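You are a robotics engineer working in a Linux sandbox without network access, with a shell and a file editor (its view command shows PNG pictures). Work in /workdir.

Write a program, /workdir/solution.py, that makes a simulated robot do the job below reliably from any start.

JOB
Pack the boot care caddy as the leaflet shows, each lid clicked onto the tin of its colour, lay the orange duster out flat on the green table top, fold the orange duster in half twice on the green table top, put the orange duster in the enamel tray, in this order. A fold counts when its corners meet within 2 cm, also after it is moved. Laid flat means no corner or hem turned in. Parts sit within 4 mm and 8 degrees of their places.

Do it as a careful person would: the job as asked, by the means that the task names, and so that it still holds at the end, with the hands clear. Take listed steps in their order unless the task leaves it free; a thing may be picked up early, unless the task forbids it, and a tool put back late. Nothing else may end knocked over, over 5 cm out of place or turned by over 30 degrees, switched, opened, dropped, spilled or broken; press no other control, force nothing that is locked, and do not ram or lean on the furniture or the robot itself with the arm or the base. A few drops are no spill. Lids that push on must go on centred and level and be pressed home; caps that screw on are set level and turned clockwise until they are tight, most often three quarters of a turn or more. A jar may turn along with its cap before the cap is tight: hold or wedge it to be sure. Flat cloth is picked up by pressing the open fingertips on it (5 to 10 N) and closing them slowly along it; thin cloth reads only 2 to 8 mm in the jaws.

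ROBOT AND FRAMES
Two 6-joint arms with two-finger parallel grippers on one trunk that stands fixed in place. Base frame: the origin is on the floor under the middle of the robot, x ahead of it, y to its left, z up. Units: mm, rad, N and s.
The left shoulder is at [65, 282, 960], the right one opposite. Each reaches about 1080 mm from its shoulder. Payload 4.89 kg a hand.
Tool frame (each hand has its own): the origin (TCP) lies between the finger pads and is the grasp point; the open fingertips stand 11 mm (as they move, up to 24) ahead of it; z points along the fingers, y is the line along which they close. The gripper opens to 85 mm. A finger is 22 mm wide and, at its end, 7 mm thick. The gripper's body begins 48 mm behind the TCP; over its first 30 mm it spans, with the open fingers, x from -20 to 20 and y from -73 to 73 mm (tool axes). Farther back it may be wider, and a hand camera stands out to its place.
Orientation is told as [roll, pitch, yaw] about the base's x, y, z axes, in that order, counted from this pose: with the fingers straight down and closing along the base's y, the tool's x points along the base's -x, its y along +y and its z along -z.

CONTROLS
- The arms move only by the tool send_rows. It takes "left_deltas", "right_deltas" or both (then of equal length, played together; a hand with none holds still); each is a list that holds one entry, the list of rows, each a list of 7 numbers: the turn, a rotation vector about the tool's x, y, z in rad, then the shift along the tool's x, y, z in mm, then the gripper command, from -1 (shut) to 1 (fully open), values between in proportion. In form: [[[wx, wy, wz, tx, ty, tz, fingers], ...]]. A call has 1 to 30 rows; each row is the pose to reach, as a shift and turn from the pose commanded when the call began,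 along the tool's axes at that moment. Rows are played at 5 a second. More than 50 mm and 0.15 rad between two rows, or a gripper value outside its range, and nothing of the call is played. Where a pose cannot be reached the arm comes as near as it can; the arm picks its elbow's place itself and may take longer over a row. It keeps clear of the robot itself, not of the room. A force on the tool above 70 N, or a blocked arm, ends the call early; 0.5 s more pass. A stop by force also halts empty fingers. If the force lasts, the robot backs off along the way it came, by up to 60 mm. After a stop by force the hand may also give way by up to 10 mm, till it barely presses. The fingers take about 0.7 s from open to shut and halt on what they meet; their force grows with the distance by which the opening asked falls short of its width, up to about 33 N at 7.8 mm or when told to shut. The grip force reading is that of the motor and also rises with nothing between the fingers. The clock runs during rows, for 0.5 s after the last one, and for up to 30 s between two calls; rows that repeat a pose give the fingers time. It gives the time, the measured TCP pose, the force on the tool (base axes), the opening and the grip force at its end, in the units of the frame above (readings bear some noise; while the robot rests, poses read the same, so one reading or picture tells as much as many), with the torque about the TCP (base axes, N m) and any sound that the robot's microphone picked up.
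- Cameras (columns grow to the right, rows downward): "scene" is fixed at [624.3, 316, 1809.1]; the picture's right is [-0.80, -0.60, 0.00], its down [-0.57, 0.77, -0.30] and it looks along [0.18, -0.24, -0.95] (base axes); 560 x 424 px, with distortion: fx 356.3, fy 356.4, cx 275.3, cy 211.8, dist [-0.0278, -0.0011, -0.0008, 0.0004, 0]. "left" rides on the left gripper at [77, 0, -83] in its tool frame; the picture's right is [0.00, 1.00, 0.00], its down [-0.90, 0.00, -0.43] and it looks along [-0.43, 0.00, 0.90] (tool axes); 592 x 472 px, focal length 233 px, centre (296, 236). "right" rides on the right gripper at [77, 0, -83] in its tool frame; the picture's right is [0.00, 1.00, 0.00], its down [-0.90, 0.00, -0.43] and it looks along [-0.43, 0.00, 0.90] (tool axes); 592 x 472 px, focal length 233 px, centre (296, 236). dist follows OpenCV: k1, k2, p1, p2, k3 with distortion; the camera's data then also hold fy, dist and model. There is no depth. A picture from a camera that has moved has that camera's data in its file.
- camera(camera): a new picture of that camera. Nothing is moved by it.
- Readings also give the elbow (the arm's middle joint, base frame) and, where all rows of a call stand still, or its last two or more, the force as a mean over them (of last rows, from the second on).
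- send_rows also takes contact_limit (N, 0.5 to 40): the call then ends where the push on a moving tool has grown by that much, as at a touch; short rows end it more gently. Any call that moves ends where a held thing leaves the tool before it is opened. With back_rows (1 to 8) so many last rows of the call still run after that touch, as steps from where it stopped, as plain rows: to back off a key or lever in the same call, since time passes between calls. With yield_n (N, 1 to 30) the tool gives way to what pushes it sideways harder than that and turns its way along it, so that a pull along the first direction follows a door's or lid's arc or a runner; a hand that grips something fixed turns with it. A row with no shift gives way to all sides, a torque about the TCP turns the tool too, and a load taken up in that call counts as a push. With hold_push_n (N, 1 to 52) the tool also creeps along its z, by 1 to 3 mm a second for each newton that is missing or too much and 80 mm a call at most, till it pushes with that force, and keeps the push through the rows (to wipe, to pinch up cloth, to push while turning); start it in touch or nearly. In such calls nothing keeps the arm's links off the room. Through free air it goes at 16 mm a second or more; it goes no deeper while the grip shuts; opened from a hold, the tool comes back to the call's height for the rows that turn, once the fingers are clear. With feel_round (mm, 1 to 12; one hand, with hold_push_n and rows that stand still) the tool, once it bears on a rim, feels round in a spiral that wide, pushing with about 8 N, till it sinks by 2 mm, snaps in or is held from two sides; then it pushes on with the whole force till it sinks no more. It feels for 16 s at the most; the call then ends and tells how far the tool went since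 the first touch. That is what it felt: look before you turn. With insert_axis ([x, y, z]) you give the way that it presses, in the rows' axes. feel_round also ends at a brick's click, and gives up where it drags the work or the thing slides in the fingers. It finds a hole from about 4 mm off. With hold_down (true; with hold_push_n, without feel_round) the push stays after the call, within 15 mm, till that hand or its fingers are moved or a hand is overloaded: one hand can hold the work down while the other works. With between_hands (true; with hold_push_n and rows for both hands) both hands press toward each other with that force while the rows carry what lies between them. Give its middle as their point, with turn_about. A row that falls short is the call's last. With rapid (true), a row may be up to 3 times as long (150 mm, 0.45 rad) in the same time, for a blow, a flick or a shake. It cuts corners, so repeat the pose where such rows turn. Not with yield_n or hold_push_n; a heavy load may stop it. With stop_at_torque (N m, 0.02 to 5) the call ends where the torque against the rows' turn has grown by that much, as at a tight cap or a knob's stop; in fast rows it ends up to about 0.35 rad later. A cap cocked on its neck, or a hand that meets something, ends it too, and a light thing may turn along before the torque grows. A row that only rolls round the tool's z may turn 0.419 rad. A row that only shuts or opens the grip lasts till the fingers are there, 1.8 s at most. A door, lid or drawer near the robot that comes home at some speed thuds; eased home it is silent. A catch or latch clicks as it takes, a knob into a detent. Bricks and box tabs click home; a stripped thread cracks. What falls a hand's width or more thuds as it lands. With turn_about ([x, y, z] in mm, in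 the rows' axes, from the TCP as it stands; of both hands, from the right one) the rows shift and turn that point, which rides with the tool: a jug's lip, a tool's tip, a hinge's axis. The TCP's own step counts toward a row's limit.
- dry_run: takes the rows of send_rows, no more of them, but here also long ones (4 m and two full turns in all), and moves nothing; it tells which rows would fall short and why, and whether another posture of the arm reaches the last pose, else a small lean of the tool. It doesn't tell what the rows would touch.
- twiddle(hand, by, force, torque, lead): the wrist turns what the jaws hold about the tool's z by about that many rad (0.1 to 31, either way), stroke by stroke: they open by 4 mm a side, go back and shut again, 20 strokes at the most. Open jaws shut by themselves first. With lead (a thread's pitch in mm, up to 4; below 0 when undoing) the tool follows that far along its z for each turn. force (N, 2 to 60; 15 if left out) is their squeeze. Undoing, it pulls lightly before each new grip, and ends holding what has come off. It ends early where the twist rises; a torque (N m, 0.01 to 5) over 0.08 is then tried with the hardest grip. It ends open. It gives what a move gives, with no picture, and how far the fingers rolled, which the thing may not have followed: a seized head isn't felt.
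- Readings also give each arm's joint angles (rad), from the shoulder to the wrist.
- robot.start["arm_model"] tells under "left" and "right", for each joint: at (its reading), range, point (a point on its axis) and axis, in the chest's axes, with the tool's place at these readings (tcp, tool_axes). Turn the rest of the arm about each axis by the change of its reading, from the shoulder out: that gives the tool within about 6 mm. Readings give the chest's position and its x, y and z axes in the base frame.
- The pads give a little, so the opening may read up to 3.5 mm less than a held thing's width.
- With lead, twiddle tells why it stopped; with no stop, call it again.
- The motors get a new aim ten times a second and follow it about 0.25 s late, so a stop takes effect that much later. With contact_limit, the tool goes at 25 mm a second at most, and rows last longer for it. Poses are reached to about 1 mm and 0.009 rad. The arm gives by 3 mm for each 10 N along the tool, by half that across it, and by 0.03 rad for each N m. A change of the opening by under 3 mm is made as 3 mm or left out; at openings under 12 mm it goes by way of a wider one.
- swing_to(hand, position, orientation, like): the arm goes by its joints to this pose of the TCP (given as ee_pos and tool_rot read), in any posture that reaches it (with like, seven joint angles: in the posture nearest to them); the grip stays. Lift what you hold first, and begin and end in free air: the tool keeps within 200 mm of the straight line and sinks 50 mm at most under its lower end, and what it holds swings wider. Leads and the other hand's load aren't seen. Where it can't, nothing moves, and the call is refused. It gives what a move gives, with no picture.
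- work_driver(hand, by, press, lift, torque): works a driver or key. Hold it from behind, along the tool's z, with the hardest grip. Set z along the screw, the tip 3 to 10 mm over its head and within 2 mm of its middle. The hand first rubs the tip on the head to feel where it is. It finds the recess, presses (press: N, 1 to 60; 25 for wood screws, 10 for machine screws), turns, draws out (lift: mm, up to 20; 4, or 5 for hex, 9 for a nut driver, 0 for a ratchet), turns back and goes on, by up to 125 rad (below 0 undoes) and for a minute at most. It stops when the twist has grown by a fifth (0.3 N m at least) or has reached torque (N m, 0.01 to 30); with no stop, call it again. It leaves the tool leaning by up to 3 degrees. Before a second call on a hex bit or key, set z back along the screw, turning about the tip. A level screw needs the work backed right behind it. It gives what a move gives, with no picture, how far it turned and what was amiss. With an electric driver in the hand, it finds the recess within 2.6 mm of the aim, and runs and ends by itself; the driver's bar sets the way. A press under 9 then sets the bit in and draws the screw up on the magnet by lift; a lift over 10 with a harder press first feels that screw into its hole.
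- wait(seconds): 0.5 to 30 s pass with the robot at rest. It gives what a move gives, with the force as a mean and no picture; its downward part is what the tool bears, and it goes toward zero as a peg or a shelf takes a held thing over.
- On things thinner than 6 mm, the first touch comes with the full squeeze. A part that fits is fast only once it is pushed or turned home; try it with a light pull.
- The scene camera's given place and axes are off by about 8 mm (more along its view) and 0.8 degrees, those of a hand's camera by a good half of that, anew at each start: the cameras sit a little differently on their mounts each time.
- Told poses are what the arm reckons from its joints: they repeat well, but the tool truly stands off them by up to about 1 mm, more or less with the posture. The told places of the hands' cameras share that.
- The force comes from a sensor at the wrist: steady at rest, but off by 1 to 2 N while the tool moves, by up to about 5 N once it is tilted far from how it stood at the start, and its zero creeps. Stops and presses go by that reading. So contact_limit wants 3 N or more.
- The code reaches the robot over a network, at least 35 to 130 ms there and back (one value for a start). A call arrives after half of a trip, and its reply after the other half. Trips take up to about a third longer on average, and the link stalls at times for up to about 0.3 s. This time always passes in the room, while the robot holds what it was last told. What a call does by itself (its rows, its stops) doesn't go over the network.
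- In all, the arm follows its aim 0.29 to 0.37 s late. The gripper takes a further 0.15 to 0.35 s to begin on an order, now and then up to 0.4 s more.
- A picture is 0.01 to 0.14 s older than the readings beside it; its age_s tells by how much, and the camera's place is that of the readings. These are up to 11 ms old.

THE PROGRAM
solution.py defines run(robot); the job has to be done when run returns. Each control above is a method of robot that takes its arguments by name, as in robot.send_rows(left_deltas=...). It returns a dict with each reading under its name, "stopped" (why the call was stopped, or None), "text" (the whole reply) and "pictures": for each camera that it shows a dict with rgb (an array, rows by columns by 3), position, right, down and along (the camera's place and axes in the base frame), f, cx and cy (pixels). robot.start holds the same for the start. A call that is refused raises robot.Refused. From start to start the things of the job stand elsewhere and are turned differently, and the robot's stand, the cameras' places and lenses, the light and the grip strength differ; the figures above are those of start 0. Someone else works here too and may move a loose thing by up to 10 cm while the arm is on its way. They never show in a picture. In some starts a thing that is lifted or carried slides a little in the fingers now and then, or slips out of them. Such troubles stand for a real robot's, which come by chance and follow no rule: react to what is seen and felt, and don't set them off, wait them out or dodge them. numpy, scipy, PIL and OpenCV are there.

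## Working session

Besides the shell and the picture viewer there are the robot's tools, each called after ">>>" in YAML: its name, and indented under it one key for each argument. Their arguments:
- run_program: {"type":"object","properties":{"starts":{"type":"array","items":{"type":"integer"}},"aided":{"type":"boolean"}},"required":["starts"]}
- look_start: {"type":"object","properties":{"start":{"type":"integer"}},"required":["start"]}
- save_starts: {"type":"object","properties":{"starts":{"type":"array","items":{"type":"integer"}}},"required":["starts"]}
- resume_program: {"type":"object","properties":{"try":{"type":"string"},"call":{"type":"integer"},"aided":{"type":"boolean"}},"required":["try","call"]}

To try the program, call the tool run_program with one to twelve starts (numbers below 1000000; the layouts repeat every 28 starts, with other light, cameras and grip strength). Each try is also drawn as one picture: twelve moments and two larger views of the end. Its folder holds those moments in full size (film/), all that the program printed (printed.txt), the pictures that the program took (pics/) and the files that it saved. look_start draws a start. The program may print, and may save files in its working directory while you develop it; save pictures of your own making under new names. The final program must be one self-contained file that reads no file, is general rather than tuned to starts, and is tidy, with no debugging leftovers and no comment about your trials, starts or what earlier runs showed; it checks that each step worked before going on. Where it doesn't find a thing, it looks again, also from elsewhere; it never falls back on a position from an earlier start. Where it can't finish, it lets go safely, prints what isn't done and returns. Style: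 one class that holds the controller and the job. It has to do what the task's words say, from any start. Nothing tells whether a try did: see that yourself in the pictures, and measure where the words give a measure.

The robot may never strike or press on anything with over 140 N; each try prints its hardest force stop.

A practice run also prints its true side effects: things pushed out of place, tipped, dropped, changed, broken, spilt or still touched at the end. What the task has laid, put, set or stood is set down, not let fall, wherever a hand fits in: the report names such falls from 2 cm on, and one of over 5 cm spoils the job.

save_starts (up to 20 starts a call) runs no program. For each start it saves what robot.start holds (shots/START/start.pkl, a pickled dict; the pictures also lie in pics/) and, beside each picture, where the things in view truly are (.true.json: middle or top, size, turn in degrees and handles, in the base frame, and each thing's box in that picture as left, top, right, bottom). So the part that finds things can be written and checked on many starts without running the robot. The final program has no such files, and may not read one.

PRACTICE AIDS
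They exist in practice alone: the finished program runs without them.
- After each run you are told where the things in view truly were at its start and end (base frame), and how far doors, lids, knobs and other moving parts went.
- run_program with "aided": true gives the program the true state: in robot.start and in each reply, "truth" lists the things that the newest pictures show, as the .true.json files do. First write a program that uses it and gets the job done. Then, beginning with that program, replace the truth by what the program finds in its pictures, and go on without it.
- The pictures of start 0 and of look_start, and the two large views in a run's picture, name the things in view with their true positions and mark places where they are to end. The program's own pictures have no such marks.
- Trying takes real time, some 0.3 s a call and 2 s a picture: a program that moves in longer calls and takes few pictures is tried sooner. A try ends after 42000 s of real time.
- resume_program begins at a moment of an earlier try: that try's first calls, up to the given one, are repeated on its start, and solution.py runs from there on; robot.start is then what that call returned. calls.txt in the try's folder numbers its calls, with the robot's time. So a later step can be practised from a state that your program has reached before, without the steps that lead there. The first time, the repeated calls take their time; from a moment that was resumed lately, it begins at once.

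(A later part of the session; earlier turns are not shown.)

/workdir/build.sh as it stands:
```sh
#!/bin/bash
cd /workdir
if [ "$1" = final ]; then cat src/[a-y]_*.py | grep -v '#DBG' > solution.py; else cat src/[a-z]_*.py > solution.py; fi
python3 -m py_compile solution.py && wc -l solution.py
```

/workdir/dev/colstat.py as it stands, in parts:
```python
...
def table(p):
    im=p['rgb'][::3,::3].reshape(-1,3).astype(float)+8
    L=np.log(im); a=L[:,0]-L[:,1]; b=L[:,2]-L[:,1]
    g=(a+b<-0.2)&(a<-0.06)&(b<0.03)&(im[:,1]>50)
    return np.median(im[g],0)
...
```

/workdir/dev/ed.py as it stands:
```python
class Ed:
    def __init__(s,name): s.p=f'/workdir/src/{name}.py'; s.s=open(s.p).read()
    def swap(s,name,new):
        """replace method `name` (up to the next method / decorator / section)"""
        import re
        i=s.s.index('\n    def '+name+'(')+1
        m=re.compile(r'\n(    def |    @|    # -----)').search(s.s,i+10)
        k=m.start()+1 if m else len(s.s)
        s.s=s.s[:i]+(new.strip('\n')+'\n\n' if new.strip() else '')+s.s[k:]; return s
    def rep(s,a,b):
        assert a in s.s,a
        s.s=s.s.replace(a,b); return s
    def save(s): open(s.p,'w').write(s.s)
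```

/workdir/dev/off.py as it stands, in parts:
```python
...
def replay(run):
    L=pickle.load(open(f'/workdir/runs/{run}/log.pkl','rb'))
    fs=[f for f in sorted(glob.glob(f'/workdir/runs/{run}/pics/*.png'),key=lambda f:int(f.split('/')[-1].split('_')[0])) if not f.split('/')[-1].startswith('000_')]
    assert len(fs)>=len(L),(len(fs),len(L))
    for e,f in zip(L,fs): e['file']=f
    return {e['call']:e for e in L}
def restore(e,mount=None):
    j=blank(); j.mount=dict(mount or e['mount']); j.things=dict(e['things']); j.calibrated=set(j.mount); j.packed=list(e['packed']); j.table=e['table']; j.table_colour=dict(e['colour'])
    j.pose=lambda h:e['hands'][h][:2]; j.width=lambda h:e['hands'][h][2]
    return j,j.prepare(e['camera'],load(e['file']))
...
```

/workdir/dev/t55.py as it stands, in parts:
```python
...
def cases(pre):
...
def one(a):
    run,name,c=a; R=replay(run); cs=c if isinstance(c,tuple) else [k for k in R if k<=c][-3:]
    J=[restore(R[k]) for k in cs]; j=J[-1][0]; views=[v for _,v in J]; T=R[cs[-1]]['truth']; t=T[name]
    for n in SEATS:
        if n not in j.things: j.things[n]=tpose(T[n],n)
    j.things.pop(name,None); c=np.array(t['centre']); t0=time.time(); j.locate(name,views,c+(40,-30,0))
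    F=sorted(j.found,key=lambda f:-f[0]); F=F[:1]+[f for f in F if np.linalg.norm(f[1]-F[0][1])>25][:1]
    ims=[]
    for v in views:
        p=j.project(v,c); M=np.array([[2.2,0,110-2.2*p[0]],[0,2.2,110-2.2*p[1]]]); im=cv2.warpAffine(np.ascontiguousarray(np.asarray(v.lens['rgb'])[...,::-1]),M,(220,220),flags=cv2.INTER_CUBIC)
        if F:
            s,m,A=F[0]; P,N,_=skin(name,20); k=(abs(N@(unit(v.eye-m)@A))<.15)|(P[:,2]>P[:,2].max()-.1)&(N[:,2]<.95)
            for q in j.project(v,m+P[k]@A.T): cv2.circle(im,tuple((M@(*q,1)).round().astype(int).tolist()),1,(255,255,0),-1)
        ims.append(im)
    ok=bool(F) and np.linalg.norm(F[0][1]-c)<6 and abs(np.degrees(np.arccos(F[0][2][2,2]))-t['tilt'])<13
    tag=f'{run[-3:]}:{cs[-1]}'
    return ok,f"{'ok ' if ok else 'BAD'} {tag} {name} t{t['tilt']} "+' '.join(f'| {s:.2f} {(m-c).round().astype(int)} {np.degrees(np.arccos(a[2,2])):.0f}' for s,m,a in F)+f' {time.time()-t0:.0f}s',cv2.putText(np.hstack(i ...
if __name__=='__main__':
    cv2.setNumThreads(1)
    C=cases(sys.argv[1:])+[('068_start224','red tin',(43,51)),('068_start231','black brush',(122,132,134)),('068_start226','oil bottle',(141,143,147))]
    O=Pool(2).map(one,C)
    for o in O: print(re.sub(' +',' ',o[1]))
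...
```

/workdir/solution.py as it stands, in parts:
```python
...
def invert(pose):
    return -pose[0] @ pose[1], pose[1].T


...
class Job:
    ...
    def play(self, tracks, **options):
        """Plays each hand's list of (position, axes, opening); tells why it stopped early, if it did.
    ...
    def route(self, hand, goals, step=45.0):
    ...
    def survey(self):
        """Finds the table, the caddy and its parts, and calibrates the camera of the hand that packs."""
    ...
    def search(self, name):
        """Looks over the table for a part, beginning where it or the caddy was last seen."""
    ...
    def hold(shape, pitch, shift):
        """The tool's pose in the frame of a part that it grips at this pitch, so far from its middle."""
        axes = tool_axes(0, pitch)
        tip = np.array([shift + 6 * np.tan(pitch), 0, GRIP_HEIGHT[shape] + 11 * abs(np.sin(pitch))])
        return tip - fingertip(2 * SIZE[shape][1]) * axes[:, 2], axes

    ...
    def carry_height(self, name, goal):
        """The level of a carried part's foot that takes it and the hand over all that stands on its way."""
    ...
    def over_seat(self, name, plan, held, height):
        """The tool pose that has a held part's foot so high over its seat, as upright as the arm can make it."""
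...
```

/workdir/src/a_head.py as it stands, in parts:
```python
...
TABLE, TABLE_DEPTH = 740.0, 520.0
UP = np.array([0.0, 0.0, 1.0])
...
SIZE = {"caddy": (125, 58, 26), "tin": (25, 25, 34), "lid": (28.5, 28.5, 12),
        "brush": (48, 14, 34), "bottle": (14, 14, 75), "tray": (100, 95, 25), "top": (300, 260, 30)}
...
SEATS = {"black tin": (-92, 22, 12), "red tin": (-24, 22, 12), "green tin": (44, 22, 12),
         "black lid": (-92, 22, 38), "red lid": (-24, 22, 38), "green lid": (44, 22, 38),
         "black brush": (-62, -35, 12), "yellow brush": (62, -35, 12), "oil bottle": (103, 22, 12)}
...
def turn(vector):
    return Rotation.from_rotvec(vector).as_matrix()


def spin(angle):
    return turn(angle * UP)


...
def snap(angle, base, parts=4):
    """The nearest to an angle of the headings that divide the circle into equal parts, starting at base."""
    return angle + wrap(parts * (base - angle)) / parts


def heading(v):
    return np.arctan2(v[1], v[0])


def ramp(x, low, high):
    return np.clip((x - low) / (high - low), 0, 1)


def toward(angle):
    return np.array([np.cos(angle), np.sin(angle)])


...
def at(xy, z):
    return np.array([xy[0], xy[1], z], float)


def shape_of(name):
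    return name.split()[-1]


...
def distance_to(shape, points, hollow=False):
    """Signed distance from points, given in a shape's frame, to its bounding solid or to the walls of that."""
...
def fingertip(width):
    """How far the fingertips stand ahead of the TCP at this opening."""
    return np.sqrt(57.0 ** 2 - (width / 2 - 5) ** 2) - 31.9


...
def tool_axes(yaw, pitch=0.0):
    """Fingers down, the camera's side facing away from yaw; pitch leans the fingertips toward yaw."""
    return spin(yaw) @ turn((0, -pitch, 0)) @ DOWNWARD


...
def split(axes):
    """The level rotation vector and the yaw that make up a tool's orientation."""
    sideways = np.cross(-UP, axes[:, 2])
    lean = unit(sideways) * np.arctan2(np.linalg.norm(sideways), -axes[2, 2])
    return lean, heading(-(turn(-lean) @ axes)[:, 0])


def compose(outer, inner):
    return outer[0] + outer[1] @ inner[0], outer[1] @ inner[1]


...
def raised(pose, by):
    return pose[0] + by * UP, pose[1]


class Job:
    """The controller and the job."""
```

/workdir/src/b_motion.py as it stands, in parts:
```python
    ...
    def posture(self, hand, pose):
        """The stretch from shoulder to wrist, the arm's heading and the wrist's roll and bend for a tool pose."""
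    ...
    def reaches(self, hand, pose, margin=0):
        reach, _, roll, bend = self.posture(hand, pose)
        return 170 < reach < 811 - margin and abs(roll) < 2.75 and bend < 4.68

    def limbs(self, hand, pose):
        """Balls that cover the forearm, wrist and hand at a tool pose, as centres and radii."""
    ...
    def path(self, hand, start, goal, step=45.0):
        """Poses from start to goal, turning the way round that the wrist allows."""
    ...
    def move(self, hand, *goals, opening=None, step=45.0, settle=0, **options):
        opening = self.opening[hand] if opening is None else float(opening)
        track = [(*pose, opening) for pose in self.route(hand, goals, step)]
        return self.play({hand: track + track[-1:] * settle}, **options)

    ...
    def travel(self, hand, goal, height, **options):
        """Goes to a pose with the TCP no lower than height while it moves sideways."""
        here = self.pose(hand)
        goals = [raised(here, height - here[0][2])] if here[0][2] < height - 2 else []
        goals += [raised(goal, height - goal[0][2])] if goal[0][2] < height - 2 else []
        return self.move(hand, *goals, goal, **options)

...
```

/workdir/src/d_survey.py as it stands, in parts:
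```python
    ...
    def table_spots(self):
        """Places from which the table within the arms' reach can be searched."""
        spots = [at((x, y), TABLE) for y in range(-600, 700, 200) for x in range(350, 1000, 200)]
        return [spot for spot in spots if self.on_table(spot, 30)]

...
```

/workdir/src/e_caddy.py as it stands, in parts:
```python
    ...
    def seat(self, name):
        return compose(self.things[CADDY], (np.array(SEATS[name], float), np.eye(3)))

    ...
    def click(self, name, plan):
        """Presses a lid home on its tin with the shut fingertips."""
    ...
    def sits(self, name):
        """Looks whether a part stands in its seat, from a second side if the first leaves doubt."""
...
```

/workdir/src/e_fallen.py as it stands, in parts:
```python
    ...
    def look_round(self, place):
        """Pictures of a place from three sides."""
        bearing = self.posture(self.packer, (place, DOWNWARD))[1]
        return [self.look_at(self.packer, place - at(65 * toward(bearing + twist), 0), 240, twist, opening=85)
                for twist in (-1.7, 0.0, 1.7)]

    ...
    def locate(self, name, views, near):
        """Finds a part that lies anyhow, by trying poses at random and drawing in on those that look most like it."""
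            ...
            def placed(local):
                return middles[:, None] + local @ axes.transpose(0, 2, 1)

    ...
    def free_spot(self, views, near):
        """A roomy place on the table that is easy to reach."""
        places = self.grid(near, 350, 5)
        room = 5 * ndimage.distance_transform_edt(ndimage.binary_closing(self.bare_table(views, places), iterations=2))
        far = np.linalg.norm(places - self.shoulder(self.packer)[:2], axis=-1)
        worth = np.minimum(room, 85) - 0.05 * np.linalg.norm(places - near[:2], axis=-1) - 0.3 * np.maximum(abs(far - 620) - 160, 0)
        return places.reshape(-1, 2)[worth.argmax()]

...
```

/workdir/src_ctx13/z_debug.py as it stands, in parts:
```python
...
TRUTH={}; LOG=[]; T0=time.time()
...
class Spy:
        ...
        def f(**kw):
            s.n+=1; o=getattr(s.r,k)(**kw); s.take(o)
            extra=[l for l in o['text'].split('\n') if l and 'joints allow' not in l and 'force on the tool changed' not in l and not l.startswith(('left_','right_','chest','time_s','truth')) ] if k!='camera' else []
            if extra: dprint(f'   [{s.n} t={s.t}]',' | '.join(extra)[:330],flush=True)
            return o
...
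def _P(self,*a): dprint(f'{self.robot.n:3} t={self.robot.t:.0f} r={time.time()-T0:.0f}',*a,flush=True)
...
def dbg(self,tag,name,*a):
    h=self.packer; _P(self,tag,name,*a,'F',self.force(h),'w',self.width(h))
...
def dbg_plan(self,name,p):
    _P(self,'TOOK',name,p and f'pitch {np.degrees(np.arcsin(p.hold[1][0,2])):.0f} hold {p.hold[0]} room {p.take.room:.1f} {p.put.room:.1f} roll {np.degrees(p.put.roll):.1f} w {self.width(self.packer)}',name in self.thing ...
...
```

```bash
cd /workdir; cp -r src src_ctx14; cat > /tmp/e1.py <<'E'
import sys; sys.path.insert(0,'/workdir/dev')
from ed import Ed
e=Ed('e_fallen')
e.rep('''            sunk = np.maximum(TABLE - placed(edges)[..., 2].min(1), 0)
            return total / len(views) - 0.03 * sunk + 0.03 * axes[:, 2, 2]
''','''            lowest, up = placed(edges)[..., 2].min(1) - TABLE, abs(axes[:, 2])
            askew = np.sort(up, 1)[:, 1] if half_x != half_y else np.minimum(up[:, 2], np.hypot(*up.T[:2]))
            apart = ramp(np.min([distance_to(shape_of(other), (placed(edges[:40]) - position) @ frame).min(1)
                                 for other, (position, frame) in self.things.items()], 0), 4, 12)
            return total / len(views) - 0.03 * np.maximum(-lowest, apart * lowest) - 0.8 * apart * askew + 0.03 * axes[:, 2, 2]
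''')
e.rep('''        chance = np.random.default_rng(0)

        def merit''','''        chance, (half_x, half_y, height) = np.random.default_rng(0), SIZE[shape_of(name)]

        def merit''')
e.rep("return (middle - SIZE[shape_of(name)][2] / 2 * axes[:, 2], axes) if score > 0.6 else None","return (middle - height / 2 * axes[:, 2], axes) if score > 0.6 else None")
e.swap('awkwardness','''
    def awkwardness(self, tool, openings):
        """How badly a pose suits the hand at these openings; infinite if it is impossible."""
        if tool[1][2, 2] > -0.42 or not all(self.reaches(self.packer, raised(tool, rise), 3) for rise in (0, 45)):
            return np.inf
        things = {**self.things, "table top": (at(tool[0], TABLE - SIZE["top"][2]), np.eye(3))}
        room = min(self.room(tool, opening, things) for opening in openings)
        if room < 0:
            return np.inf
        centres, radii = self.limbs(self.packer, tool)
        if any((distance_to(shape_of(name), (centres - position) @ axes) < radii + 5)[:28].any()
               for name, (position, axes) in things.items()):
            return np.inf
        return 20 * (1 + tool[1][2, 2]) - min(room, 8)

    def grips_on(self, shape, middle, axes):
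        """Ways to grip a part that lies anyhow, the best first."""
        (half_x, half_y, height), chance, grips = SIZE[shape], np.random.default_rng(0), []
        for _ in range(20000):
            across = chance.random() < 0.8 or shape == "bottle"
            side = spin(np.pi * (chance.integers(2) if shape == "brush" else chance.uniform(0, 2)))
            side, width = (side, 2 * half_y) if across else (side @ turn((chance.choice([-1, 1]) * np.pi / 2, 0, 0)), height)
            pitch, roll, spare = chance.uniform(-np.pi, np.pi), chance.choice([0, 0, -0.15, 0.15]), chance.choice([8, 18])
            tool = axes @ side @ tool_axes(0, pitch) @ turn((roll, 0, 0))
            if tool[2, 2] < -0.42 and abs(tool[2, 1]) < 0.75:
                core = chance.uniform(-1, 1, 3) * (0.8 * (half_x - half_y), 0, min(height / 2 - 4, 13))
                core = axes @ core - tool[:, 1] * (axes @ core @ tool[:, 1])
                pad = np.array([chance.uniform(-7, 7), 0, fingertip(width) - chance.uniform(-6 if shape == "brush" else 4, 14)])
                take = middle + core - tool @ pad, tool
                off = np.linalg.norm(take[0] + (fingertip(width) - 10) * tool[:, 2] - middle)
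                cost = self.awkwardness(take, (width, width + spare)) + 20 * abs(tool[2, 1]) + 40 * abs(roll) + 0.4 * off - spare / 2
                grips += [SimpleNamespace(cost=cost, take=take, width=width, spare=spare)] * bool(cost < np.inf)
        return sorted(grips, key=lambda grip: grip.cost)
''')
e.swap('plan_righting','''
    def plan_righting(self, shape, pose, spot):
        """A grip on a part that lies anyhow and the tool pose that sets it on a spot, as upright as can be."""
        half_x, half_y, height = SIZE[shape]
        middle, axes = pose[0] + height / 2 * pose[1][:, 2], pose[1]
        grips, tilt = self.grips_on(shape, middle, axes), np.arccos(np.clip(axes[2, 2], -1, 1))
        for goal in [goal for goal in np.radians(RESTS[shape]) if goal == 0 or goal < tilt - 0.3] + [snap(tilt, 0)]:
            best = np.inf, None
            for grip in grips:
                aside = heading(-grip.take[1][:, 2] @ axes)
                aside = snap(aside, np.pi / 2, 2 if goal < 1 else 4) if shape == "brush" else aside
                up = at(np.sin(goal) * toward(aside), np.cos(goal))
                righting = Rotation.align_vectors([UP], [axes @ up])[0].as_matrix()
                level = TABLE + (abs(up[:2]) @ (half_x, half_y) if shape == "brush" else half_x * np.sin(goal)) + abs(up[2]) * height / 2
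                if grip.cost - 8 > best[0] or (righting @ grip.take[1])[2, 2] > -0.42:
                    continue
                for yaw in np.radians(np.arange(0, 360, 20)):
                    twist = spin(yaw) @ righting
                    put = compose((at(spot, level) - twist @ middle, twist), grip.take)
                    cost = (grip.cost + self.awkwardness(raised(put, 2), [grip.width + 6])
                            + abs(abs(self.posture(self.packer, put)[2]) - 1.2))
                    best = min(best, (cost, (grip, put)), key=lambda way: way[0])
            if best[1]:
                self.P('goal', np.degrees(goal), len(grips))  #DBG
                return best[1]
        return None
''')
e.swap('stand_up','''
    def stand_up(self, name, pose, spot):
        """Picks up a fallen part and sets it down on a spot of the table; tells whether it did."""
        hand, way = self.packer, self.plan_righting(shape_of(name), pose, spot)
        self.P('righting', name, way and [(p, np.degrees(split(a)[0])) for p, a in (way[0].take, way[1])], way and way[0].width)  #DBG
        if way is None:
            return False
        grip, put = way

        def withdrawn(tool, by):
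            return tool[0] - by * tool[1][:, 2], tool[1]

        self.travel(hand, withdrawn(grip.take, 45), TABLE + 145, opening=grip.width + grip.spare, settle=1)
        if self.move(hand, grip.take, contact_limit=5):
            self.move(hand, withdrawn(self.pose(hand), 4))
        if np.linalg.norm(self.pose(hand)[0] - grip.take[0]) < 14:
            self.grip(hand, 0)
        caught = abs(self.width(hand) - grip.width) < 6
        self.dbg('caught', name, caught, self.pose(hand)[0] - grip.take[0])  #DBG
        if caught:
            self.travel(hand, raised(put, 25), TABLE + 145, settle=1)
            caught = abs(self.width(hand) - grip.width) < 6
        if caught:
            self.move(hand, raised(put, -20), contact_limit=4)
            self.dbg('stood', name, self.pose(hand)[0] - put[0])  #DBG
            self.move(hand, raised(self.pose(hand), 1))
        self.grip(hand, min(max(self.width(hand), grip.width) + 8, 85))
        self.move(hand, withdrawn(self.pose(hand), 45), step=15)
        return caught

    def retrieve(self, name, last):
        """Looks for a part that has tipped or lies on something, beginning where it was last known, and sets it
        down in the open, more upright if it can; tells whether it did."""
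        self.things.pop(name, None)
        for place in [at(last, TABLE)] + sorted(self.table_spots(), key=lambda spot: np.linalg.norm(spot - last))[:8]:
            for _ in range(3):
                views = self.look_round(place)
                pose = self.locate(name, views, place)
                self.dbg_stray(name, pose)  #DBG
                if pose is None:
                    break
                centred, place = np.linalg.norm((pose[0] - place)[:2]) < 70, at(pose[0], TABLE)
                spot = self.free_spot(views, place)
                if centred and self.stand_up(name, pose, spot):
                    self.things[name] = at(spot, TABLE), np.eye(3)
                    return True
        return False
''')
e.save()
h=Ed('a_head')
h.rep('''CADDY, TRAY =''','''# Tilts in degrees at which a fallen part may be set down: it rights itself, or lies ready for the next grip.
RESTS = {"tin": (0, 30, 90), "lid": (0, 30, 50, 66, 90), "brush": (0, 26, 90), "bottle": (0,)}
CADDY, TRAY =''').save()
c=Ed('e_caddy')
c.swap('pack','''
    def pack(self):
        """Packs the parts in the leaflet's order. One that was felt to go in but is not seen there counts
        as packed only if it is nowhere on the table."""
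        for name in SEATS:
            felt = False
            for _ in range(9):
                last = self.things.get(name, self.things[CADDY])[0]
                plan = self.take(name)
                self.dbg_plan(name, plan)  #DBG
                if felt and name not in self.things:
                    print(f"The {name} went into its seat but could not be made out there.")
                    break
                if not plan and not self.retrieve(name, last):
                    return False
                self.heard.clear()
                felt = plan and (self.put(name, plan) or self.sits(name))
                if felt and shape_of(name) == "lid":
                    felt = self.click(name, plan) or self.click(name, plan)
                if felt and self.sits(name):
                    break
            else:
                return False
            self.packed.append(name)
            self.things[name] = self.seat(name)
        return True
''')
c.rep('''                self.things[name] = origin
                return False''','''                self.things[name] = at(self.pose(hand)[0], TABLE), origin[1]
                return False''')
c.save()
z=Ed('z_debug')
z.rep("def dbg_survey(self):","""def dbg_stray(self,name,pose):
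    t=TRUTH.get(name)
    if t: _P(self,'STRAY',name,0,1,'tilt',t['tilt'],'z',t['centre'][2]-740-SIZE[shape_of(name)][2]/2,'in caddy',(t['centre']-self.things[CADDY][0])@self.things[CADDY][1])
    _P(self,'LOCATE',f"{max([f[0] for f in self.found],default=0):.2f}",pose and t and f"d{np.linalg.norm(pose[0]+pose[1][:,2]*SIZE[shape_of(name)][2]/2-t['centre']):.0f}",pose and f"t{np.degrees(np.arccos(min(pose[1][2,2],1))):.0f}")
Job.dbg_stray=dbg_stray
def dbg_survey(self):""").save()
E
python3 /tmp/e1.py; ./build.sh; sed -i 's/cv2.putText(np.hstack(ims),tag/cv2.putText(np.hstack((ims*2)[:3]),tag/' dev/t55.py; sed -i "s/    O=Pool(2)/    C=[c for c in C if not (c[0]=='079_start324' and c[2]>141)]\n    O=Pool(2)/" dev/t55.py; cd dev; OMP_NUM_THREADS=1 timeout 570 python3 t55.py 079; python3 -c "import scipy;print(scipy.__version__)"
```

```text
2483 solution.py
BAD 309:21 black tin t90 | 0.77 [ 4 -2 3] 105 | 0.19 [-140 -176 5] 40 7s
ok 309:71 red tin t0 | 1.43 [0 0 0] 2 | 0.23 [-58 49 -18] 87 6s
BAD 309:96 red tin t180 | 1.21 [-5 0 10] 147 | 0.34 [ -70 -222 0] 0 7s
ok 309:126 green tin t93 | 1.07 [ 2 0 -1] 91 | 0.21 [-73 90 -11] 92 7s
ok 309:156 black lid t0 | 2.55 [0 1 0] 3 | 0.31 [-72 8 -5] 56 7s
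ok 309:182 black lid t37 | 1.33 [0 1 1] 40 | 0.42 [ 65 25 -13] 77 7s
ok 309:228 red lid t0 | 2.72 [ 0 0 -1] 3 | 0.64 [90 44 0] 3 7s
ok 314:21 black tin t0 | 1.56 [ 2 0 -1] 2 | 0.45 [ 1 -292 -18] 90 7s
ok 314:72 red tin t90 | 0.76 [ 0 0 -1] 92 | 0.38 [ 51 -54 4] 2 7s
ok 314:85 red tin t180 | 1.32 [ 1 -1 1] 179 | 0.17 [192 83 12] 34 7s
ok 314:109 green tin t90 | 0.91 [1 1 0] 90 | 0.16 [173 -10 30] 34 7s
ok 314:139 black lid t0 | 2.41 [ 1 0 -1] 0 | 0.46 [113 -33 30] 85 7s
ok 314:181 red lid t135 | 0.85 [0 0 1] 136 | 0.49 [ 55 -106 18] 3 7s
ok 314:211 green lid t0 | 1.84 [1 1 0] 6 | 0.53 [ 13 -144 11] 2 7s
ok 324:21 black tin t180 | 0.81 [ 1 -3 4] 171 | 0.28 [-23 -98 1] 1 7s
ok 324:51 red tin t0 | 1.27 [ 0 -1 0] 1 | 0.06 [190 185 9] 88 7s
ok 324:63 red tin t180 | 1.12 [1 0 2] 176 | 0.21 [-105 -46 1] 2 7s
ok 324:93 green tin t0 | 1.93 [1 0 0] 1 | 0.36 [-33 193 27] 57 7s
BAD 324:141 black lid t0 | 1.93 [ 22 201 1] 178 | 0.52 [-207 133 22] 90 7s
ok 329:21 black tin t0 | 1.32 [1 1 0] 1 | 0.19 [-176 117 27] 45 7s
ok 329:59 red tin t0 | 1.04 [1 0 0] 1 | 0.26 [ 19 -1 -24] 86 7s
ok 329:117 green tin t0 | 1.80 [2 0 0] 1 | 0.27 [ 25 -128 12] 3 7s
BAD 329:158 black lid t54 | 1.16 [2 1 0] 128 | 0.56 [-59 125 -19] 1 7s
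ok 329:183 black lid t33 | 1.91 [ 0 -1 0] 36 | 0.62 [46 14 21] 93 7s
ok 329:226 red lid t29 | 1.85 [-1 1 0] 28 | 0.44 [-97 44 -36] 1 4s
ok 329:256 green lid t0 | 1.89 [0 1 0] 2 | 0.46 [ 35 -98 36] 2 7s
BAD 329:298 black brush t150 | 1.40 [ 4 1 -8] 73 | 0.66 [-38 -15 6] 81 7s
ok 329:328 yellow brush t0 | 1.16 [ 1 0 -3] 4 | 0.50 [-27 -91 -18] 165 7s
ok 329:358 oil bottle t90 | 1.64 [0 1 1] 93 | 0.46 [ -24 -169 -9] 122 4s
BAD 224:51 red tin t0 | 1.35 [ 8 4 -5] 30 | 0.30 [34 98 -8] 34 2s
ok 231:134 black brush t55 | 1.28 [ 2 3 -1] 43 | 0.57 [-5 34 -5] 79 7s
ok 226:147 oil bottle t90 | 1.70 [ 1 -1 1] 92 | 0.34 [165 38 45] 83 7s
1.16.1
```

```bash
cd /workdir; cat > /tmp/e2.py <<'E'
import sys; sys.path.insert(0,'/workdir/dev')
from ed import Ed
c=Ed('e_caddy')
c.swap('pack','''
    def pack(self, name):
        """Packs one part and tells whether it did. One that was felt to go in but is not seen there counts
        as packed only if it is nowhere on the table."""
        felt = False
        for _ in range(9):
            last = self.things.get(name, self.things[CADDY])[0]
            plan = self.take(name)
            self.dbg_plan(name, plan)  #DBG
            if not plan and not self.retrieve(name, last):
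                if not felt:
                    return False
                print(f"The {name} went into its seat but could not be made out there.")
                break
            self.heard.clear()
            felt = plan and (self.put(name, plan) or self.sits(name))
            if felt and shape_of(name) == "lid":
                felt = self.click(name, plan) or self.click(name, plan)
            if felt and self.sits(name):
                break
        else:
            return False
        self.packed.append(name)
        self.things[name] = self.seat(name)
        return True
''').save()
Ed('y_run').rep("self.survey() and self.pack()","self.survey() and all(self.pack(name) for name in SEATS)").save()
Ed('e_fallen').rep('''                if pose is None:
                    break
                centred''','''                if pose is None:
                    break
                if np.linalg.norm(pose[0] - self.seat(name)[0]) < 6 and pose[1][2, 2] > 0.99:
                    return False
                centred''').save()
E
python3 /tmp/e2.py; cat > dev/x34.tmpl <<'E'
def drop(j,name,plan,rng,k):
    h=j.packer; seat=j.seat(name)[0]
    over=j.over_seat(name,plan,invert(plan.hold),TABLE+62-seat[2]); level=j.carry_height(name,seat)+plan.hold[0][2]
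    here=j.pose(h); up=raised(here,level-here[0][2]); over=raised(over,level-over[0][2]); L=np.linalg.norm(over[0]-up[0])
    short=min(rng.uniform(15,120),L)
    poses=j.path(h,up,over,3.0); poses=poses[:max(1,int(len(poses)*(1-short/L)))]
    track=[(*p,0.) for p in j.route(h,[up,poses[-1]])]; w=2*SIZE[shape_of(name)][1]+12.
    if k: track[-1]=(*track[-1][:2],w); track[-2]=(*track[-2][:2],w)
    j.play({h:track+[(*track[-1][:2],w)]*3})
def fresh(j):
    rng=np.random.default_rng(int(abs(j.robot.start['left_ee_pos'][0])*10))
    orig=Job.sight_seat; dropped=set()
    def sight_seat(self,name,plan,held):
        if name not in dropped:
            dropped.add(name); self.P('DROP',name); drop(self,name,plan,rng,rng.integers(3)); return None
        return orig(self,name,plan,held)
    Job.sight_seat=sight_seat
    j.survey()
    for name in SEATS:
        if shape_of(name)=='lid' and name.replace('lid','tin') not in j.packed: continue
        j.P('RESULT',name,j.pack(name))
        if time.time()-T0>1500: break
E
cat > dev/stray.sh <<'E'
#!/bin/bash
cd /workdir
python3 - "$@" <<'P'
import sys,re,glob
for d in sorted(glob.glob(f'runs/{sys.argv[1]}*/dbg.txt')):
    print('\n=====',d.split('/')[1],end=''); last=None
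    for l in open(d):
        l=re.sub(' +',' ',l.strip())
        if m:=re.match(r'(\d+) .*DROP (.*)',l): print(f'\n{m[1]} {m[2]}:',end='')
        elif m:=re.search(r'RESULT \w+ \w+ (.*)',l): print(' =',m[1],end='')
        elif m:=re.match(r'(\d+) .*STRAY (\w+ \w+) (\d) (\d) .*tilt (\d+) z (\S+) in caddy \[ ?(\S+) (\S+)',l):
            s=f' t{m[5]} z{float(m[6]):.0f} ({float(m[7]):.0f},{float(m[8]):.0f})'
            if s!=last: print(f' >{m[1]}'+s,end='')
            last=s
        elif m:=re.search(r'LOCATE (.*)',l): print(' L'+m[1].replace(' None','').replace(' ',','),end='')
        elif m:=re.search(r' goal (\d+)',l): print(' g'+m[1],end='')
        elif 'righting' in l and 'None' in l: print(' noplan',end='')
        elif m:=re.search(r'caught \w+ \w+ (\w+) \[.* (\S+) ?\] F.* w (\S+)',l): print(f' {m[1][0]}({m[2]},w{m[3]})',end='')
        elif m:=re.search(r'stood .*? (\S+) ?\] F',l): print(f' s{m[1]}',end='')
        elif 'left the tool' in l: print(' slip',end='')
        elif 'Error' in l or 'Refused' in l: print(' ',l[:150],end='')
print()
P
E
./build.sh && cat dev/x34.tmpl >> solution.py
cat > dev/t56.py <<'E'
from t55 import *
def two(a):
    run,name,c=a; R=replay(run); cs=c if isinstance(c,tuple) else [k for k in R if k<=c][-3:]
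    J=[restore(R[k]) for k in cs]; j=J[-1][0]; views=[v for _,v in J]; T=R[cs[-1]]['truth']; t=T[name]
    j.things.pop(name,None); c=np.array(t['centre']); out=[]; j.P=lambda *a:out.append(a[1:])
    pose=j.locate(name,views,c+(40,-30,0))
    if pose is None: return
    t0=time.time(); spot=j.free_spot(views,pose[0]); w=j.plan_righting(shape_of(name),pose,spot)
    print(run[-3:],cs[-1],name,t['tilt'],round(np.degrees(np.arccos(pose[1][2,2]))),[(round(a),b) for a,b in out],w and (round(w[0].cost),w[0].width,int(w[0].spare),[round(np.degrees(np.arccos(-a[2,2]))) for p,a in (w[0].take,w[1])],[round(np.degrees(np.arcsin(a[2,1]))) for p,a in (w[0].take,w[1])]),f'{time.time()-t0:.0f}s',flush=True)
if __name__=='__main__':
    cv2.setNumThreads(1)
    C=[c for c in cases(['079']) if (c[0][-3:],c[2]) in [('309',21),('309',96),('309',126),('314',72),('314',109),('314',181),('324',21),('329',226),('329',298),('329',328),('329',358)]]+[('068_start231','black brush',(122,132,134)),('068_start226','oil bottle',(141,143,147))]
    Pool(2).map(two,C)
E
cd dev; OMP_NUM_THREADS=1 timeout 570 python3 t56.py 2>&1 | grep -v -i warn
```

```text
2484 solution.py
309 126 green tin 93 91 [(90, 41)] (-6, 50, 18, [9, 10], [1, 0]) 2s
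309 21 black tin 90 105 [(0, 1227)] (-3, 50, 18, [61, 44], [-1, 0]) 4s
314 72 red tin 90 92 [(0, 217)] (-8, 50, 18, [34, 58], [4, 0]) 3s
309 96 red tin 180 147 [(90, 467)] (-12, 50, 18, [26, 32], [5, 0]) 4s
314 109 green tin 90 90 [(30, 585)] (-14, 34, 18, [1, 60], [0, -60]) 6s
324 21 black tin 180 171 [(90, 548)] (-12, 50, 18, [22, 59], [-1, 0]) 4s
314 181 red lid 135 135 [(30, 374)] (2, 57.0, 18, [45, 62], [-12, 0]) 3s
329 226 red lid 29 28 [(0, 684)] (-1, 57.0, 18, [28, 1], [28, 0]) 4s
329 358 oil bottle 90 91 [(90, 135)] (-11, 28, 18, [18, 19], [-1, 0]) 2s
329 298 black brush 150 73 [] None 2s
329 328 yellow brush 0 169 [] None 1s
231 134 black brush 55 43 [] None 2s
226 147 oil bottle 90 92 [(0, 506)] (-7, 28, 18, [40, 52], [0, 0]) 3s
```

```bash
cd /workdir; cat > /tmp/e3.py <<'E'
import sys; sys.path.insert(0,'/workdir/dev')
from ed import Ed
e=Ed('e_fallen')
e.rep('''            pitch, roll, spare = chance.uniform(-np.pi, np.pi), chance.choice([0, 0, -0.15, 0.15]), chance.choice([8, 18])
''','''            pitch, spare = chance.uniform(-np.pi, np.pi), chance.choice([8, 18])
            roll = chance.integers(2) * chance.uniform(-1, 1) * (0.8 if shape == "brush" else 0.25)
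            span = width * np.cos(roll) + (2 * half_y + min(height, 34) - width) * abs(np.sin(roll))
''')
e.rep("self.awkwardness(take, (width, width + spare))","self.awkwardness(take, (span, span + spare))")
e.rep("take=take, width=width, spare=spare)]","take=take, width=width, span=span, spare=spare)]")
e.rep("[grip.width + 6]","[grip.span + 6]").rep("opening=grip.width + grip.spare","opening=grip.span + grip.spare")
e.rep("caught = abs(self.width(hand) - grip.width) < 6","caught = grip.width - 5 < self.width(hand) < grip.span + 6")
e.rep("max(self.width(hand), grip.width) + 8","max(self.width(hand), grip.span) + 8")
e.save()
E
python3 /tmp/e3.py; cd dev; OMP_NUM_THREADS=1 timeout 570 python3 t56.py 2>&1 | grep -v -i warn; cd ..; ./build.sh && cat dev/x34.tmpl >> solution.py
```

```text
309 126 green tin 93 91 [(30, 37)] (-8, 34, 18, [3, 62], [2, 62]) 2s
309 21 black tin 90 105 [(0, 1287)] (-4, 50, 18, [62, 43], [0, 0]) 4s
314 72 red tin 90 92 [(0, 179)] (-7, 50, 18, [35, 59], [10, 0]) 3s
309 96 red tin 180 147 [(90, 436)] (-11, 50, 18, [33, 25], [2, 0]) 4s
314 109 green tin 90 90 [(30, 580)] (-14, 34, 18, [11, 60], [0, -60]) 7s
324 21 black tin 180 171 [(90, 586)] (-14, 50, 18, [21, 60], [-1, 0]) 4s
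329 226 red lid 29 28 [(0, 742)] (-1, 57.0, 18, [28, 3], [-28, 0]) 5s
314 181 red lid 135 135 [(30, 350)] (8, 57.0, 8, [49, 60], [-16, 0]) 3s
329 298 black brush 150 73 [] None 2s
329 358 oil bottle 90 91 [(90, 124)] (-11, 28, 18, [13, 14], [-3, 0]) 2s
329 328 yellow brush 0 169 [(90, 5)] (20, 28, 8, [31, 61], [-6, -10]) 2s
231 134 black brush 55 43 [(0, 158)] (25, 28, 18, [14, 42], [-10, 25]) 3s
226 147 oil bottle 90 92 [(0, 497)] (-8, 28, 18, [30, 62], [1, 0]) 3s
2486 solution.py
```

>>> run_program:
  starts: [337,342,352,357]
  aided: true

```text
start 337: the program ran to its end; ended at 1751 s after 737 calls; force stops 4, the hardest at 84 N; side effects: bc tin2 on the floor; picture: runs/080_start337/film.png
truly, at the start (base frame, mm): boot care caddy middle [957.0, 293.0, 753.0], turned -122.0 degrees; black polish tin middle [697.0, 294.0, 757.0], turned -1.0 degrees; red polish tin middle [669.0, 93.0, 757.0], turned -62.0 degrees; green polish tin middle [748.0, 166.0, 757.0], turned -89.0 degrees; black shoe brush middle [810.0, 232.0, 757.0], turned -88.0 degrees; yellow shoe brush middle [769.0, 386.0, 757.0], turned -92.0 degrees; leather oil bottle middle [864.0, 10.0, 777.0], turned 19.0 degrees; black tin lid middle [677.0, 193.0, 746.0], turned -95.0 degrees; red tin lid middle [642.0, 383.0, 746.0], turned -79.0 degrees; green tin lid middle [763.0, -63.0, 746.0], turned -130.0 degrees; orange duster middle [938.0, -393.0, 763.0], its own corners [[994.0, -317.0, 747.0], [1004.0, -378.0, 753.0], [832.0, -404.0, 741.0], [897.0, -298.0, 745.0]], 27% lying open; green table top top [850.0, -260.0, 740.0], turned -90.0 degrees; tray top [727.0, -347.0, 744.0], turned -91.0 degrees; enamel tray middle [727.0, -347.0, 752.0], turned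 -91.0 degrees
truly, at the end (base frame, mm): boot care caddy middle [986.0, 244.0, 753.0], turned -119.0 degrees; black polish tin middle [1050.0, 315.0, 769.0], turned 25.0 degrees; red polish tin middle [934.0, 141.0, 783.0], turned 61.0 degrees; green polish tin middle [764.0, 762.0, 17.0], turned 98.0 degrees; black shoe brush middle [932.0, 308.0, 754.0], turned 62.0 degrees; yellow shoe brush middle [927.0, 208.0, 769.0], turned 61.0 degrees; leather oil bottle middle [864.0, 10.0, 777.0], turned 19.0 degrees; black tin lid middle [1050.0, 315.0, 783.0], turned 86.0 degrees; red tin lid middle [642.0, 383.0, 746.0], turned -79.0 degrees; green tin lid middle [763.0, -63.0, 746.0], turned -130.0 degrees; orange duster middle [938.0, -393.0, 763.0], its own corners [[994.0, -317.0, 747.0], [1004.0, -378.0, 753.0], [832.0, -404.0, 741.0], [897.0, -298.0, 745.0]], 27% lying open; green table top top [850.0, -260.0, 740.0], turned -90.0 degrees; tray top [727.0, -347.0, 744.0], turned -91.0 degrees; leaflet middle [1197.0, 202.0, 873.0], turned -93.0 degrees; enamel tray middle [727.0, -347.0, 752.0], turned -91.0 degrees

start 342: the program ran to its end; ended at 1611 s after 715 calls; force stops 0; side effects: none; picture: runs/080_start342/film.png
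truly, at the start (base frame, mm): boot care caddy middle [951.0, 167.0, 753.0], turned 83.0 degrees; black polish tin middle [698.0, 277.0, 757.0], turned -80.0 degrees; red polish tin middle [826.0, 33.0, 757.0], turned -124.0 degrees; green polish tin middle [746.0, 374.0, 757.0], turned -90.0 degrees; black shoe brush middle [802.0, 203.0, 757.0], turned -180.0 degrees; yellow shoe brush middle [844.0, 305.0, 757.0], turned -92.0 degrees; leather oil bottle middle [701.0, 87.0, 777.0], turned -108.0 degrees; black tin lid middle [664.0, 168.0, 746.0], turned -132.0 degrees; red tin lid middle [658.0, 378.0, 746.0], turned -15.0 degrees; green tin lid middle [619.0, 299.0, 746.0], turned 3.0 degrees; orange duster middle [952.0, -366.0, 761.0], its own corners [[1065.0, -326.0, 744.0], [1039.0, -361.0, 744.0], [842.0, -380.0, 741.0], [888.0, -263.0, 744.0]], 32% lying open; green table top top [850.0, -260.0, 740.0], turned -90.0 degrees; tray top [738.0, -353.0, 744.0], turned -104.0 degrees; enamel tray middle [738.0, -353.0, 752.0], turned -104.0 degrees
truly, at the end (base frame, mm): boot care caddy middle [952.0, 167.0, 753.0], turned 83.0 degrees; black polish tin middle [919.0, 78.0, 769.0], turned -69.0 degrees; red polish tin middle [928.0, 147.0, 769.0], turned 122.0 degrees; green polish tin middle [936.0, 214.0, 769.0], turned 31.0 degrees; black shoe brush middle [792.0, 278.0, 754.0], turned -145.0 degrees; yellow shoe brush middle [853.0, 340.0, 757.0], turned -89.0 degrees; leather oil bottle middle [702.0, 86.0, 777.0], turned -116.0 degrees; black tin lid middle [919.0, 78.0, 783.0], turned -134.0 degrees; red tin lid middle [680.0, 200.0, 768.0], turned 3.0 degrees; green tin lid middle [936.0, 214.0, 783.0], turned 36.0 degrees; orange duster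 middle [952.0, -366.0, 761.0], its own corners [[1065.0, -326.0, 744.0], [1039.0, -361.0, 744.0], [842.0, -380.0, 741.0], [888.0, -263.0, 744.0]], 32% lying open; green table top top [850.0, -260.0, 740.0], turned -90.0 degrees; tray top [738.0, -353.0, 744.0], turned -104.0 degrees; enamel tray middle [738.0, -353.0, 752.0], turned -104.0 degrees; rusty toothed disc middle [880.0, -590.0, 746.0], turned -90.0 degrees

start 352: the program ran to its end; ended at 1455 s after 676 calls; force stops 0; side effects: none; picture: runs/080_start352/film.png
truly, at the start (base frame, mm): boot care caddy middle [390.0, 502.0, 753.0], turned 174.0 degrees; black polish tin middle [329.0, 377.0, 757.0], turned -131.0 degrees; red polish tin middle [705.0, 268.0, 757.0], turned -172.0 degrees; green polish tin middle [361.0, 247.0, 757.0], turned -103.0 degrees; black shoe brush middle [572.0, 257.0, 757.0], turned 99.0 degrees; yellow shoe brush middle [359.0, 309.0, 757.0], turned -3.0 degrees; leather oil bottle middle [648.0, 386.0, 777.0], turned -17.0 degrees; black tin lid middle [447.0, 171.0, 746.0], turned -31.0 degrees; red tin lid middle [318.0, 157.0, 746.0], turned 13.0 degrees; green tin lid middle [472.0, 321.0, 746.0], turned -122.0 degrees; orange duster middle [1020.0, 445.0, 762.0], its own corners [[944.0, 520.0, 744.0], [1028.0, 547.0, 751.0], [1024.0, 371.0, 762.0], [937.0, 374.0, 745.0]], 25% lying open; green table top top [960.0, 350.0, 740.0], turned 0.0 degrees; tray top [923.0, 227.0, 744.0], turned 7.0 degrees; leaflet middle [495.0, 684.0, 873.0], turned 0.0 degrees
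truly, at the end (base frame, mm): boot care caddy middle [390.0, 502.0, 753.0], turned 174.0 degrees; black polish tin middle [478.0, 469.0, 769.0], turned -148.0 degrees; black shoe brush middle [798.0, 455.0, 754.0], turned -126.0 degrees; yellow shoe brush middle [359.0, 309.0, 757.0], turned -3.0 degrees; leather oil bottle middle [648.0, 386.0, 777.0], turned -17.0 degrees; black tin lid middle [478.0, 469.0, 783.0], turned -71.0 degrees; red tin lid middle [412.0, 478.0, 783.0], turned -111.0 degrees; orange duster middle [1020.0, 445.0, 762.0], its own corners [[944.0, 520.0, 744.0], [1028.0, 547.0, 751.0], [1024.0, 371.0, 762.0], [937.0, 374.0, 745.0]], 25% lying open; green table top top [960.0, 350.0, 740.0], turned 0.0 degrees; tray top [923.0, 227.0, 744.0], turned 7.0 degrees; enamel tray middle [923.0, 227.0, 752.0], turned 7.0 degrees

start 357: the program ran to its end; ended at 1401 s after 624 calls; force stops 0; side effects: none; picture: runs/080_start357/film.png
truly, at the start (base frame, mm): boot care caddy middle [971.0, 293.0, 753.0], turned 71.0 degrees; black polish tin middle [813.0, 226.0, 757.0], turned 80.0 degrees; red polish tin middle [762.0, -11.0, 757.0], turned 163.0 degrees; green polish tin middle [726.0, 379.0, 757.0], turned -102.0 degrees; black shoe brush middle [641.0, 356.0, 757.0], turned 73.0 degrees; yellow shoe brush middle [972.0, 18.0, 757.0], turned -15.0 degrees; leather oil bottle middle [859.0, 8.0, 777.0], turned -105.0 degrees; black tin lid middle [740.0, 129.0, 746.0], turned -80.0 degrees; red tin lid middle [646.0, 207.0, 746.0], turned -174.0 degrees; green tin lid middle [820.0, 318.0, 746.0], turned -91.0 degrees; orange duster middle [937.0, -371.0, 763.0], its own corners [[977.0, -299.0, 744.0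], [1018.0, -360.0, 750.0], [834.0, -388.0, 741.0], [888.0, -285.0, 745.0]], 25% lying open; green table top top [850.0, -260.0, 740.0], turned -90.0 degrees; tray top [728.0, -339.0, 744.0], turned -95.0 degrees; enamel tray middle [728.0, -339.0, 752.0], turned -95.0 degrees
truly, at the end (base frame, mm): boot care caddy middle [991.0, 292.0, 753.0], turned 77.0 degrees; black polish tin middle [949.0, 207.0, 769.0], turned 85.0 degrees; red polish tin middle [963.0, 273.0, 769.0], turned -77.0 degrees; green polish tin middle [979.0, 340.0, 769.0], turned -102.0 degrees; black shoe brush middle [899.0, 230.0, 754.0], turned 77.0 degrees; yellow shoe brush middle [1067.0, 150.0, 757.0], turned 86.0 degrees; leather oil bottle middle [992.0, 397.0, 789.0], turned -123.0 degrees; black tin lid middle [949.0, 207.0, 783.0], turned -42.0 degrees; red tin lid middle [963.0, 273.0, 783.0], turned -163.0 degrees; green tin lid middle [979.0, 340.0, 783.0], turned -60.0 degrees; orange duster middle [937.0, -371.0, 763.0], its own corners [[977.0, -299.0, 744.0], [1018.0, -360.0, 750.0], [834.0, -388.0, 741.0], [888.0, -285.0, 745.0]], 25% lying open; green table top top [850.0, -260.0, 740.0], turned -90.0 degrees; tray top [728.0, -339.0, 744.0], turned -95.0 degrees; leaflet middle [1184.0, 205.0, 873.0], turned -90.0 degrees; enamel tray middle [728.0, -339.0, 752.0], turned -95.0 degrees
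```

```bash
cd /workdir; dev/stray.sh 080 | sed -E 's/( L0\.[0-5][0-9]){2,}/ L../g' | cut -c1-520; grep -h -B3 "70 N\|overload\|force stop" runs/080_start337/dbg.txt | cut -c1-260 | head -30
```

```text
===== 080_start337
14 black tin: >63 t44 z24 (-49,-30) L1.47,d2,t40 g0 T(-0.5,w49.6) s-0.1 = True
90 red tin: >139 t35 z23 (85,-30) L0.83,d1,t32 L.. L0.93,d2,t34 L.. L0.69,d10,t56 L.. = False
210 green tin: >241 t180 z-740 (-297,-411) L.. L0.75,d931,t36 L.. = False
300 black lid: >349 t0 z26 (3,-37) L2.54,d1,t4 g0 T(-0.3,w56.8) s-1. = True
380 black brush: >416 t85 z-3 (-16,-104) L0.81,d4,t92 g0 F(0.3,w0.0) >427 t88 z-3 (-3,-90) L1.03,d5,t88 g0 F(-0.1,w0.0) >438 t85 z-3 (1,-75) L1.05,d7,t20 g0 F(0.1,w0.0) >449 t85 z-3 (1,-63) L1.02,d8,t17 L1.05,d7,t19 g0 F(0.,w0.0) >466 t85 z-3 (1,-56) L1.06,d17,t18 g0 F(0.2,w0.0) >477 t86 z-3 (1,-45) L0.92,d1,t87 L1.05,d4,t90 g26 slip F(3.9,w0.0) >494 t89 z-3 (2,-28) L0.96,d6,t21 g0 F(-0.2,w0.0) L0.34 L0.69,d15,t35 L1.02,d5,t5 g0 F(0.1,w0.0) L0.97,d16,t20 g0 F(-0.3,w0.0) L.. = False
562 yellow brush: >709 t10 z20 (74,-34) L1.05,d5,t25 L1.01,d3,t15 g0 T(0.5,w29.2) s-1.3 = True
===== 080_start342
14 black tin: = True
40 red tin: >89 t90 z8 (-95,98) L0.84,d1,t90 g0 T(0.,w49.9) s-0.6 = True
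116 green tin: >165 t90 z8 (16,80) L0.88,d1,t86 g29 T(0.2,w49.3) s0.5 = True
192 black lid: = True
222 red lid: >271 t180 z0 (107,230) L1.52,d1,t180 L2.22,d1,t179 g90 T(0.2,w56.4) s-0.6 >330 t90 z22 (1,274) L1.05,d1,t90 g0 F(18.3,w75.3) L1.03,d2,t90 g0 F(24.3,w75.3) L1.03,d1,t91 g0 F(11.3,w75.3) L1.06,d1,t90 g0 F(19.4,w75.3) L1.03,d1,t90 g0 F(9.9,w75.3) L1.05,d1,t90 g0 F(19.,w75.6) L0.61,d3,t89 L1.04,d1,t90 g0 F(26.9,w75.6) L1.01,d2,t88 g0 F(32.7,w75.6) L.. L0.60 L0.07 = False
459 green lid: >508 t142 z15 (50,129) L1.77,d2,t140 g50 T(-0.2,w56.4) s-2.2 = True
539 black brush: >576 t85 z-3 (32,141) L0.63,d13,t21 L0.80,d4,t2 g0 F(0.4,w34.1) >594 t85 z-3 (34,145) L0.84,d5,t71 g0 F(10.3,w19.5) >605 t90 z-3 (36,151) L0.79,d11,t24 L0.82,d4,t77 g0 F(0.4,w0.0) >622 t87 z-3 (63,138) L0.70,d6,t0 g0 F(-0.3,w34.1) >634 t88 z-3 (64,139) L0.24 L0.65,d7,t89 L0.73,d5,t66 g0 slip F(-0.1,w0.0) >658 t85 z-3 (76,157) L0.85,d5,t75 g0 F(0.4,w0.0) >669 t85 z-3 (80,160) L.. L0.79,d9,t44 L0.81,d7,t68 g0 F(0.9,w0.0) >698 t85 z-3 (90,170) L0.85,d4,t4 g0 F(0.2,w34.4) >709 t85 z-3 (91,172) L-0.02 L
===== 080_start352
14 black tin: = True
40 red tin: = True
66 green tin: = True
90 black lid: = True
120 red lid: >169 t0 z0 (35,351) L2.26,d253,t179 g180 T(0.7,w55.2) s0.8 >221 t180 z0 (-114,278) L2.25,d1,t179 g66 F(30.2,w65.3) L2.25,d1,t179 g90 T(0.4,w56.4) s-0.8 >284 t90 z22 (-300,297) L1.17,d2,t90 g0 T(0.1,w56.8) s3.4 = True
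315 green lid: = True
345 black brush: >396 t85 z23 (-118,-30) L1.31,d3,t6 g0 F(0.1,w34.1) L1.43,d4,t63 g0 F(3.1,w18.5) >418 t85 z23 (-107,-23) L1.17,d3,t81 g0 F(0.1,w0.0) >429 t86 z23 (-80,-41) L1.16,d4,t30 L1.36,d6,t79 g26 T(-0.1,w34.5) s-1.7 >477 t85 z-3 (-205,-8) L0.80,d3,t90 g26 T(0.1,w34.5) s0.5 >527 t85 z-3 (-300,-19) L0.79,d6,t9 g0 F(-0.1,w0.0) >539 t85 z-3 (-362,-21) L0.54 L0.87,d3,t0 L0.74,d8,t13 g0 F(0.,w36.4) >562 t85 z-3 (-363,-20) L0.76,d8,t11 g0 F(0.7,w36.0) >574 t85 z-3 (-366,-18) L0.77,d2,t90 L0.80,d8,t11 g0 F(0.2,w36.4
===== 080_start357
14 black tin: = True
40 red tin: >89 t180 z12 (-24,21) L1.19,d4,t116 g90 T(0.,w49.9) s2.9 >141 t180 z0 (-138,137) L1.27,d2,t176 g90 T(0.1,w50.4) s0. >195 t90 z8 (-341,146) L0.80,d1,t91 g0 T(0.3,w49.7) s-0.2 = True
222 green tin: = True
246 black lid: = True
274 red lid: = True
304 green lid: = True
334 black brush: >364 t85 z-3 (-53,82) L1.06,d5,t85 g90 slip F(6.1,w0.0) >375 t85 z-3 (-53,66) L1.23,d3,t86 g90 F(1.3,w0.0) >386 t85 z-3 (-52,54) L0.97,d3,t89 g90 F(0.7,w0.0) >397 t85 z-3 (-84,53) L0.76,d15,t13 g0 F(-0.,w0.0) L0.97,d3,t91 g90 F(4.4,w0.0) >419 t85 z-3 (-84,48) L1.01,d3,t90 noplan L0.80,d20,t19 L0.97,d3,t88 noplan L0.95,d2,t90 noplan L0.89,d5,t5 L0.93,d3,t93 noplan L0.93,d4,t88 noplan L.. = False
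490 yellow brush: = True
504 oil bottle: >553 t90 z-24 (39,380) L0.54 L0.60,d371,t83 L0.66,d433,t98 L0.59 L0.72,d433,t98 noplan L0.61,d389,t103 noplan L0.57 L1.63,d1,t90 L1.75,d1,t91 g0 T(0.2,w27.6) s1.1 = True
```

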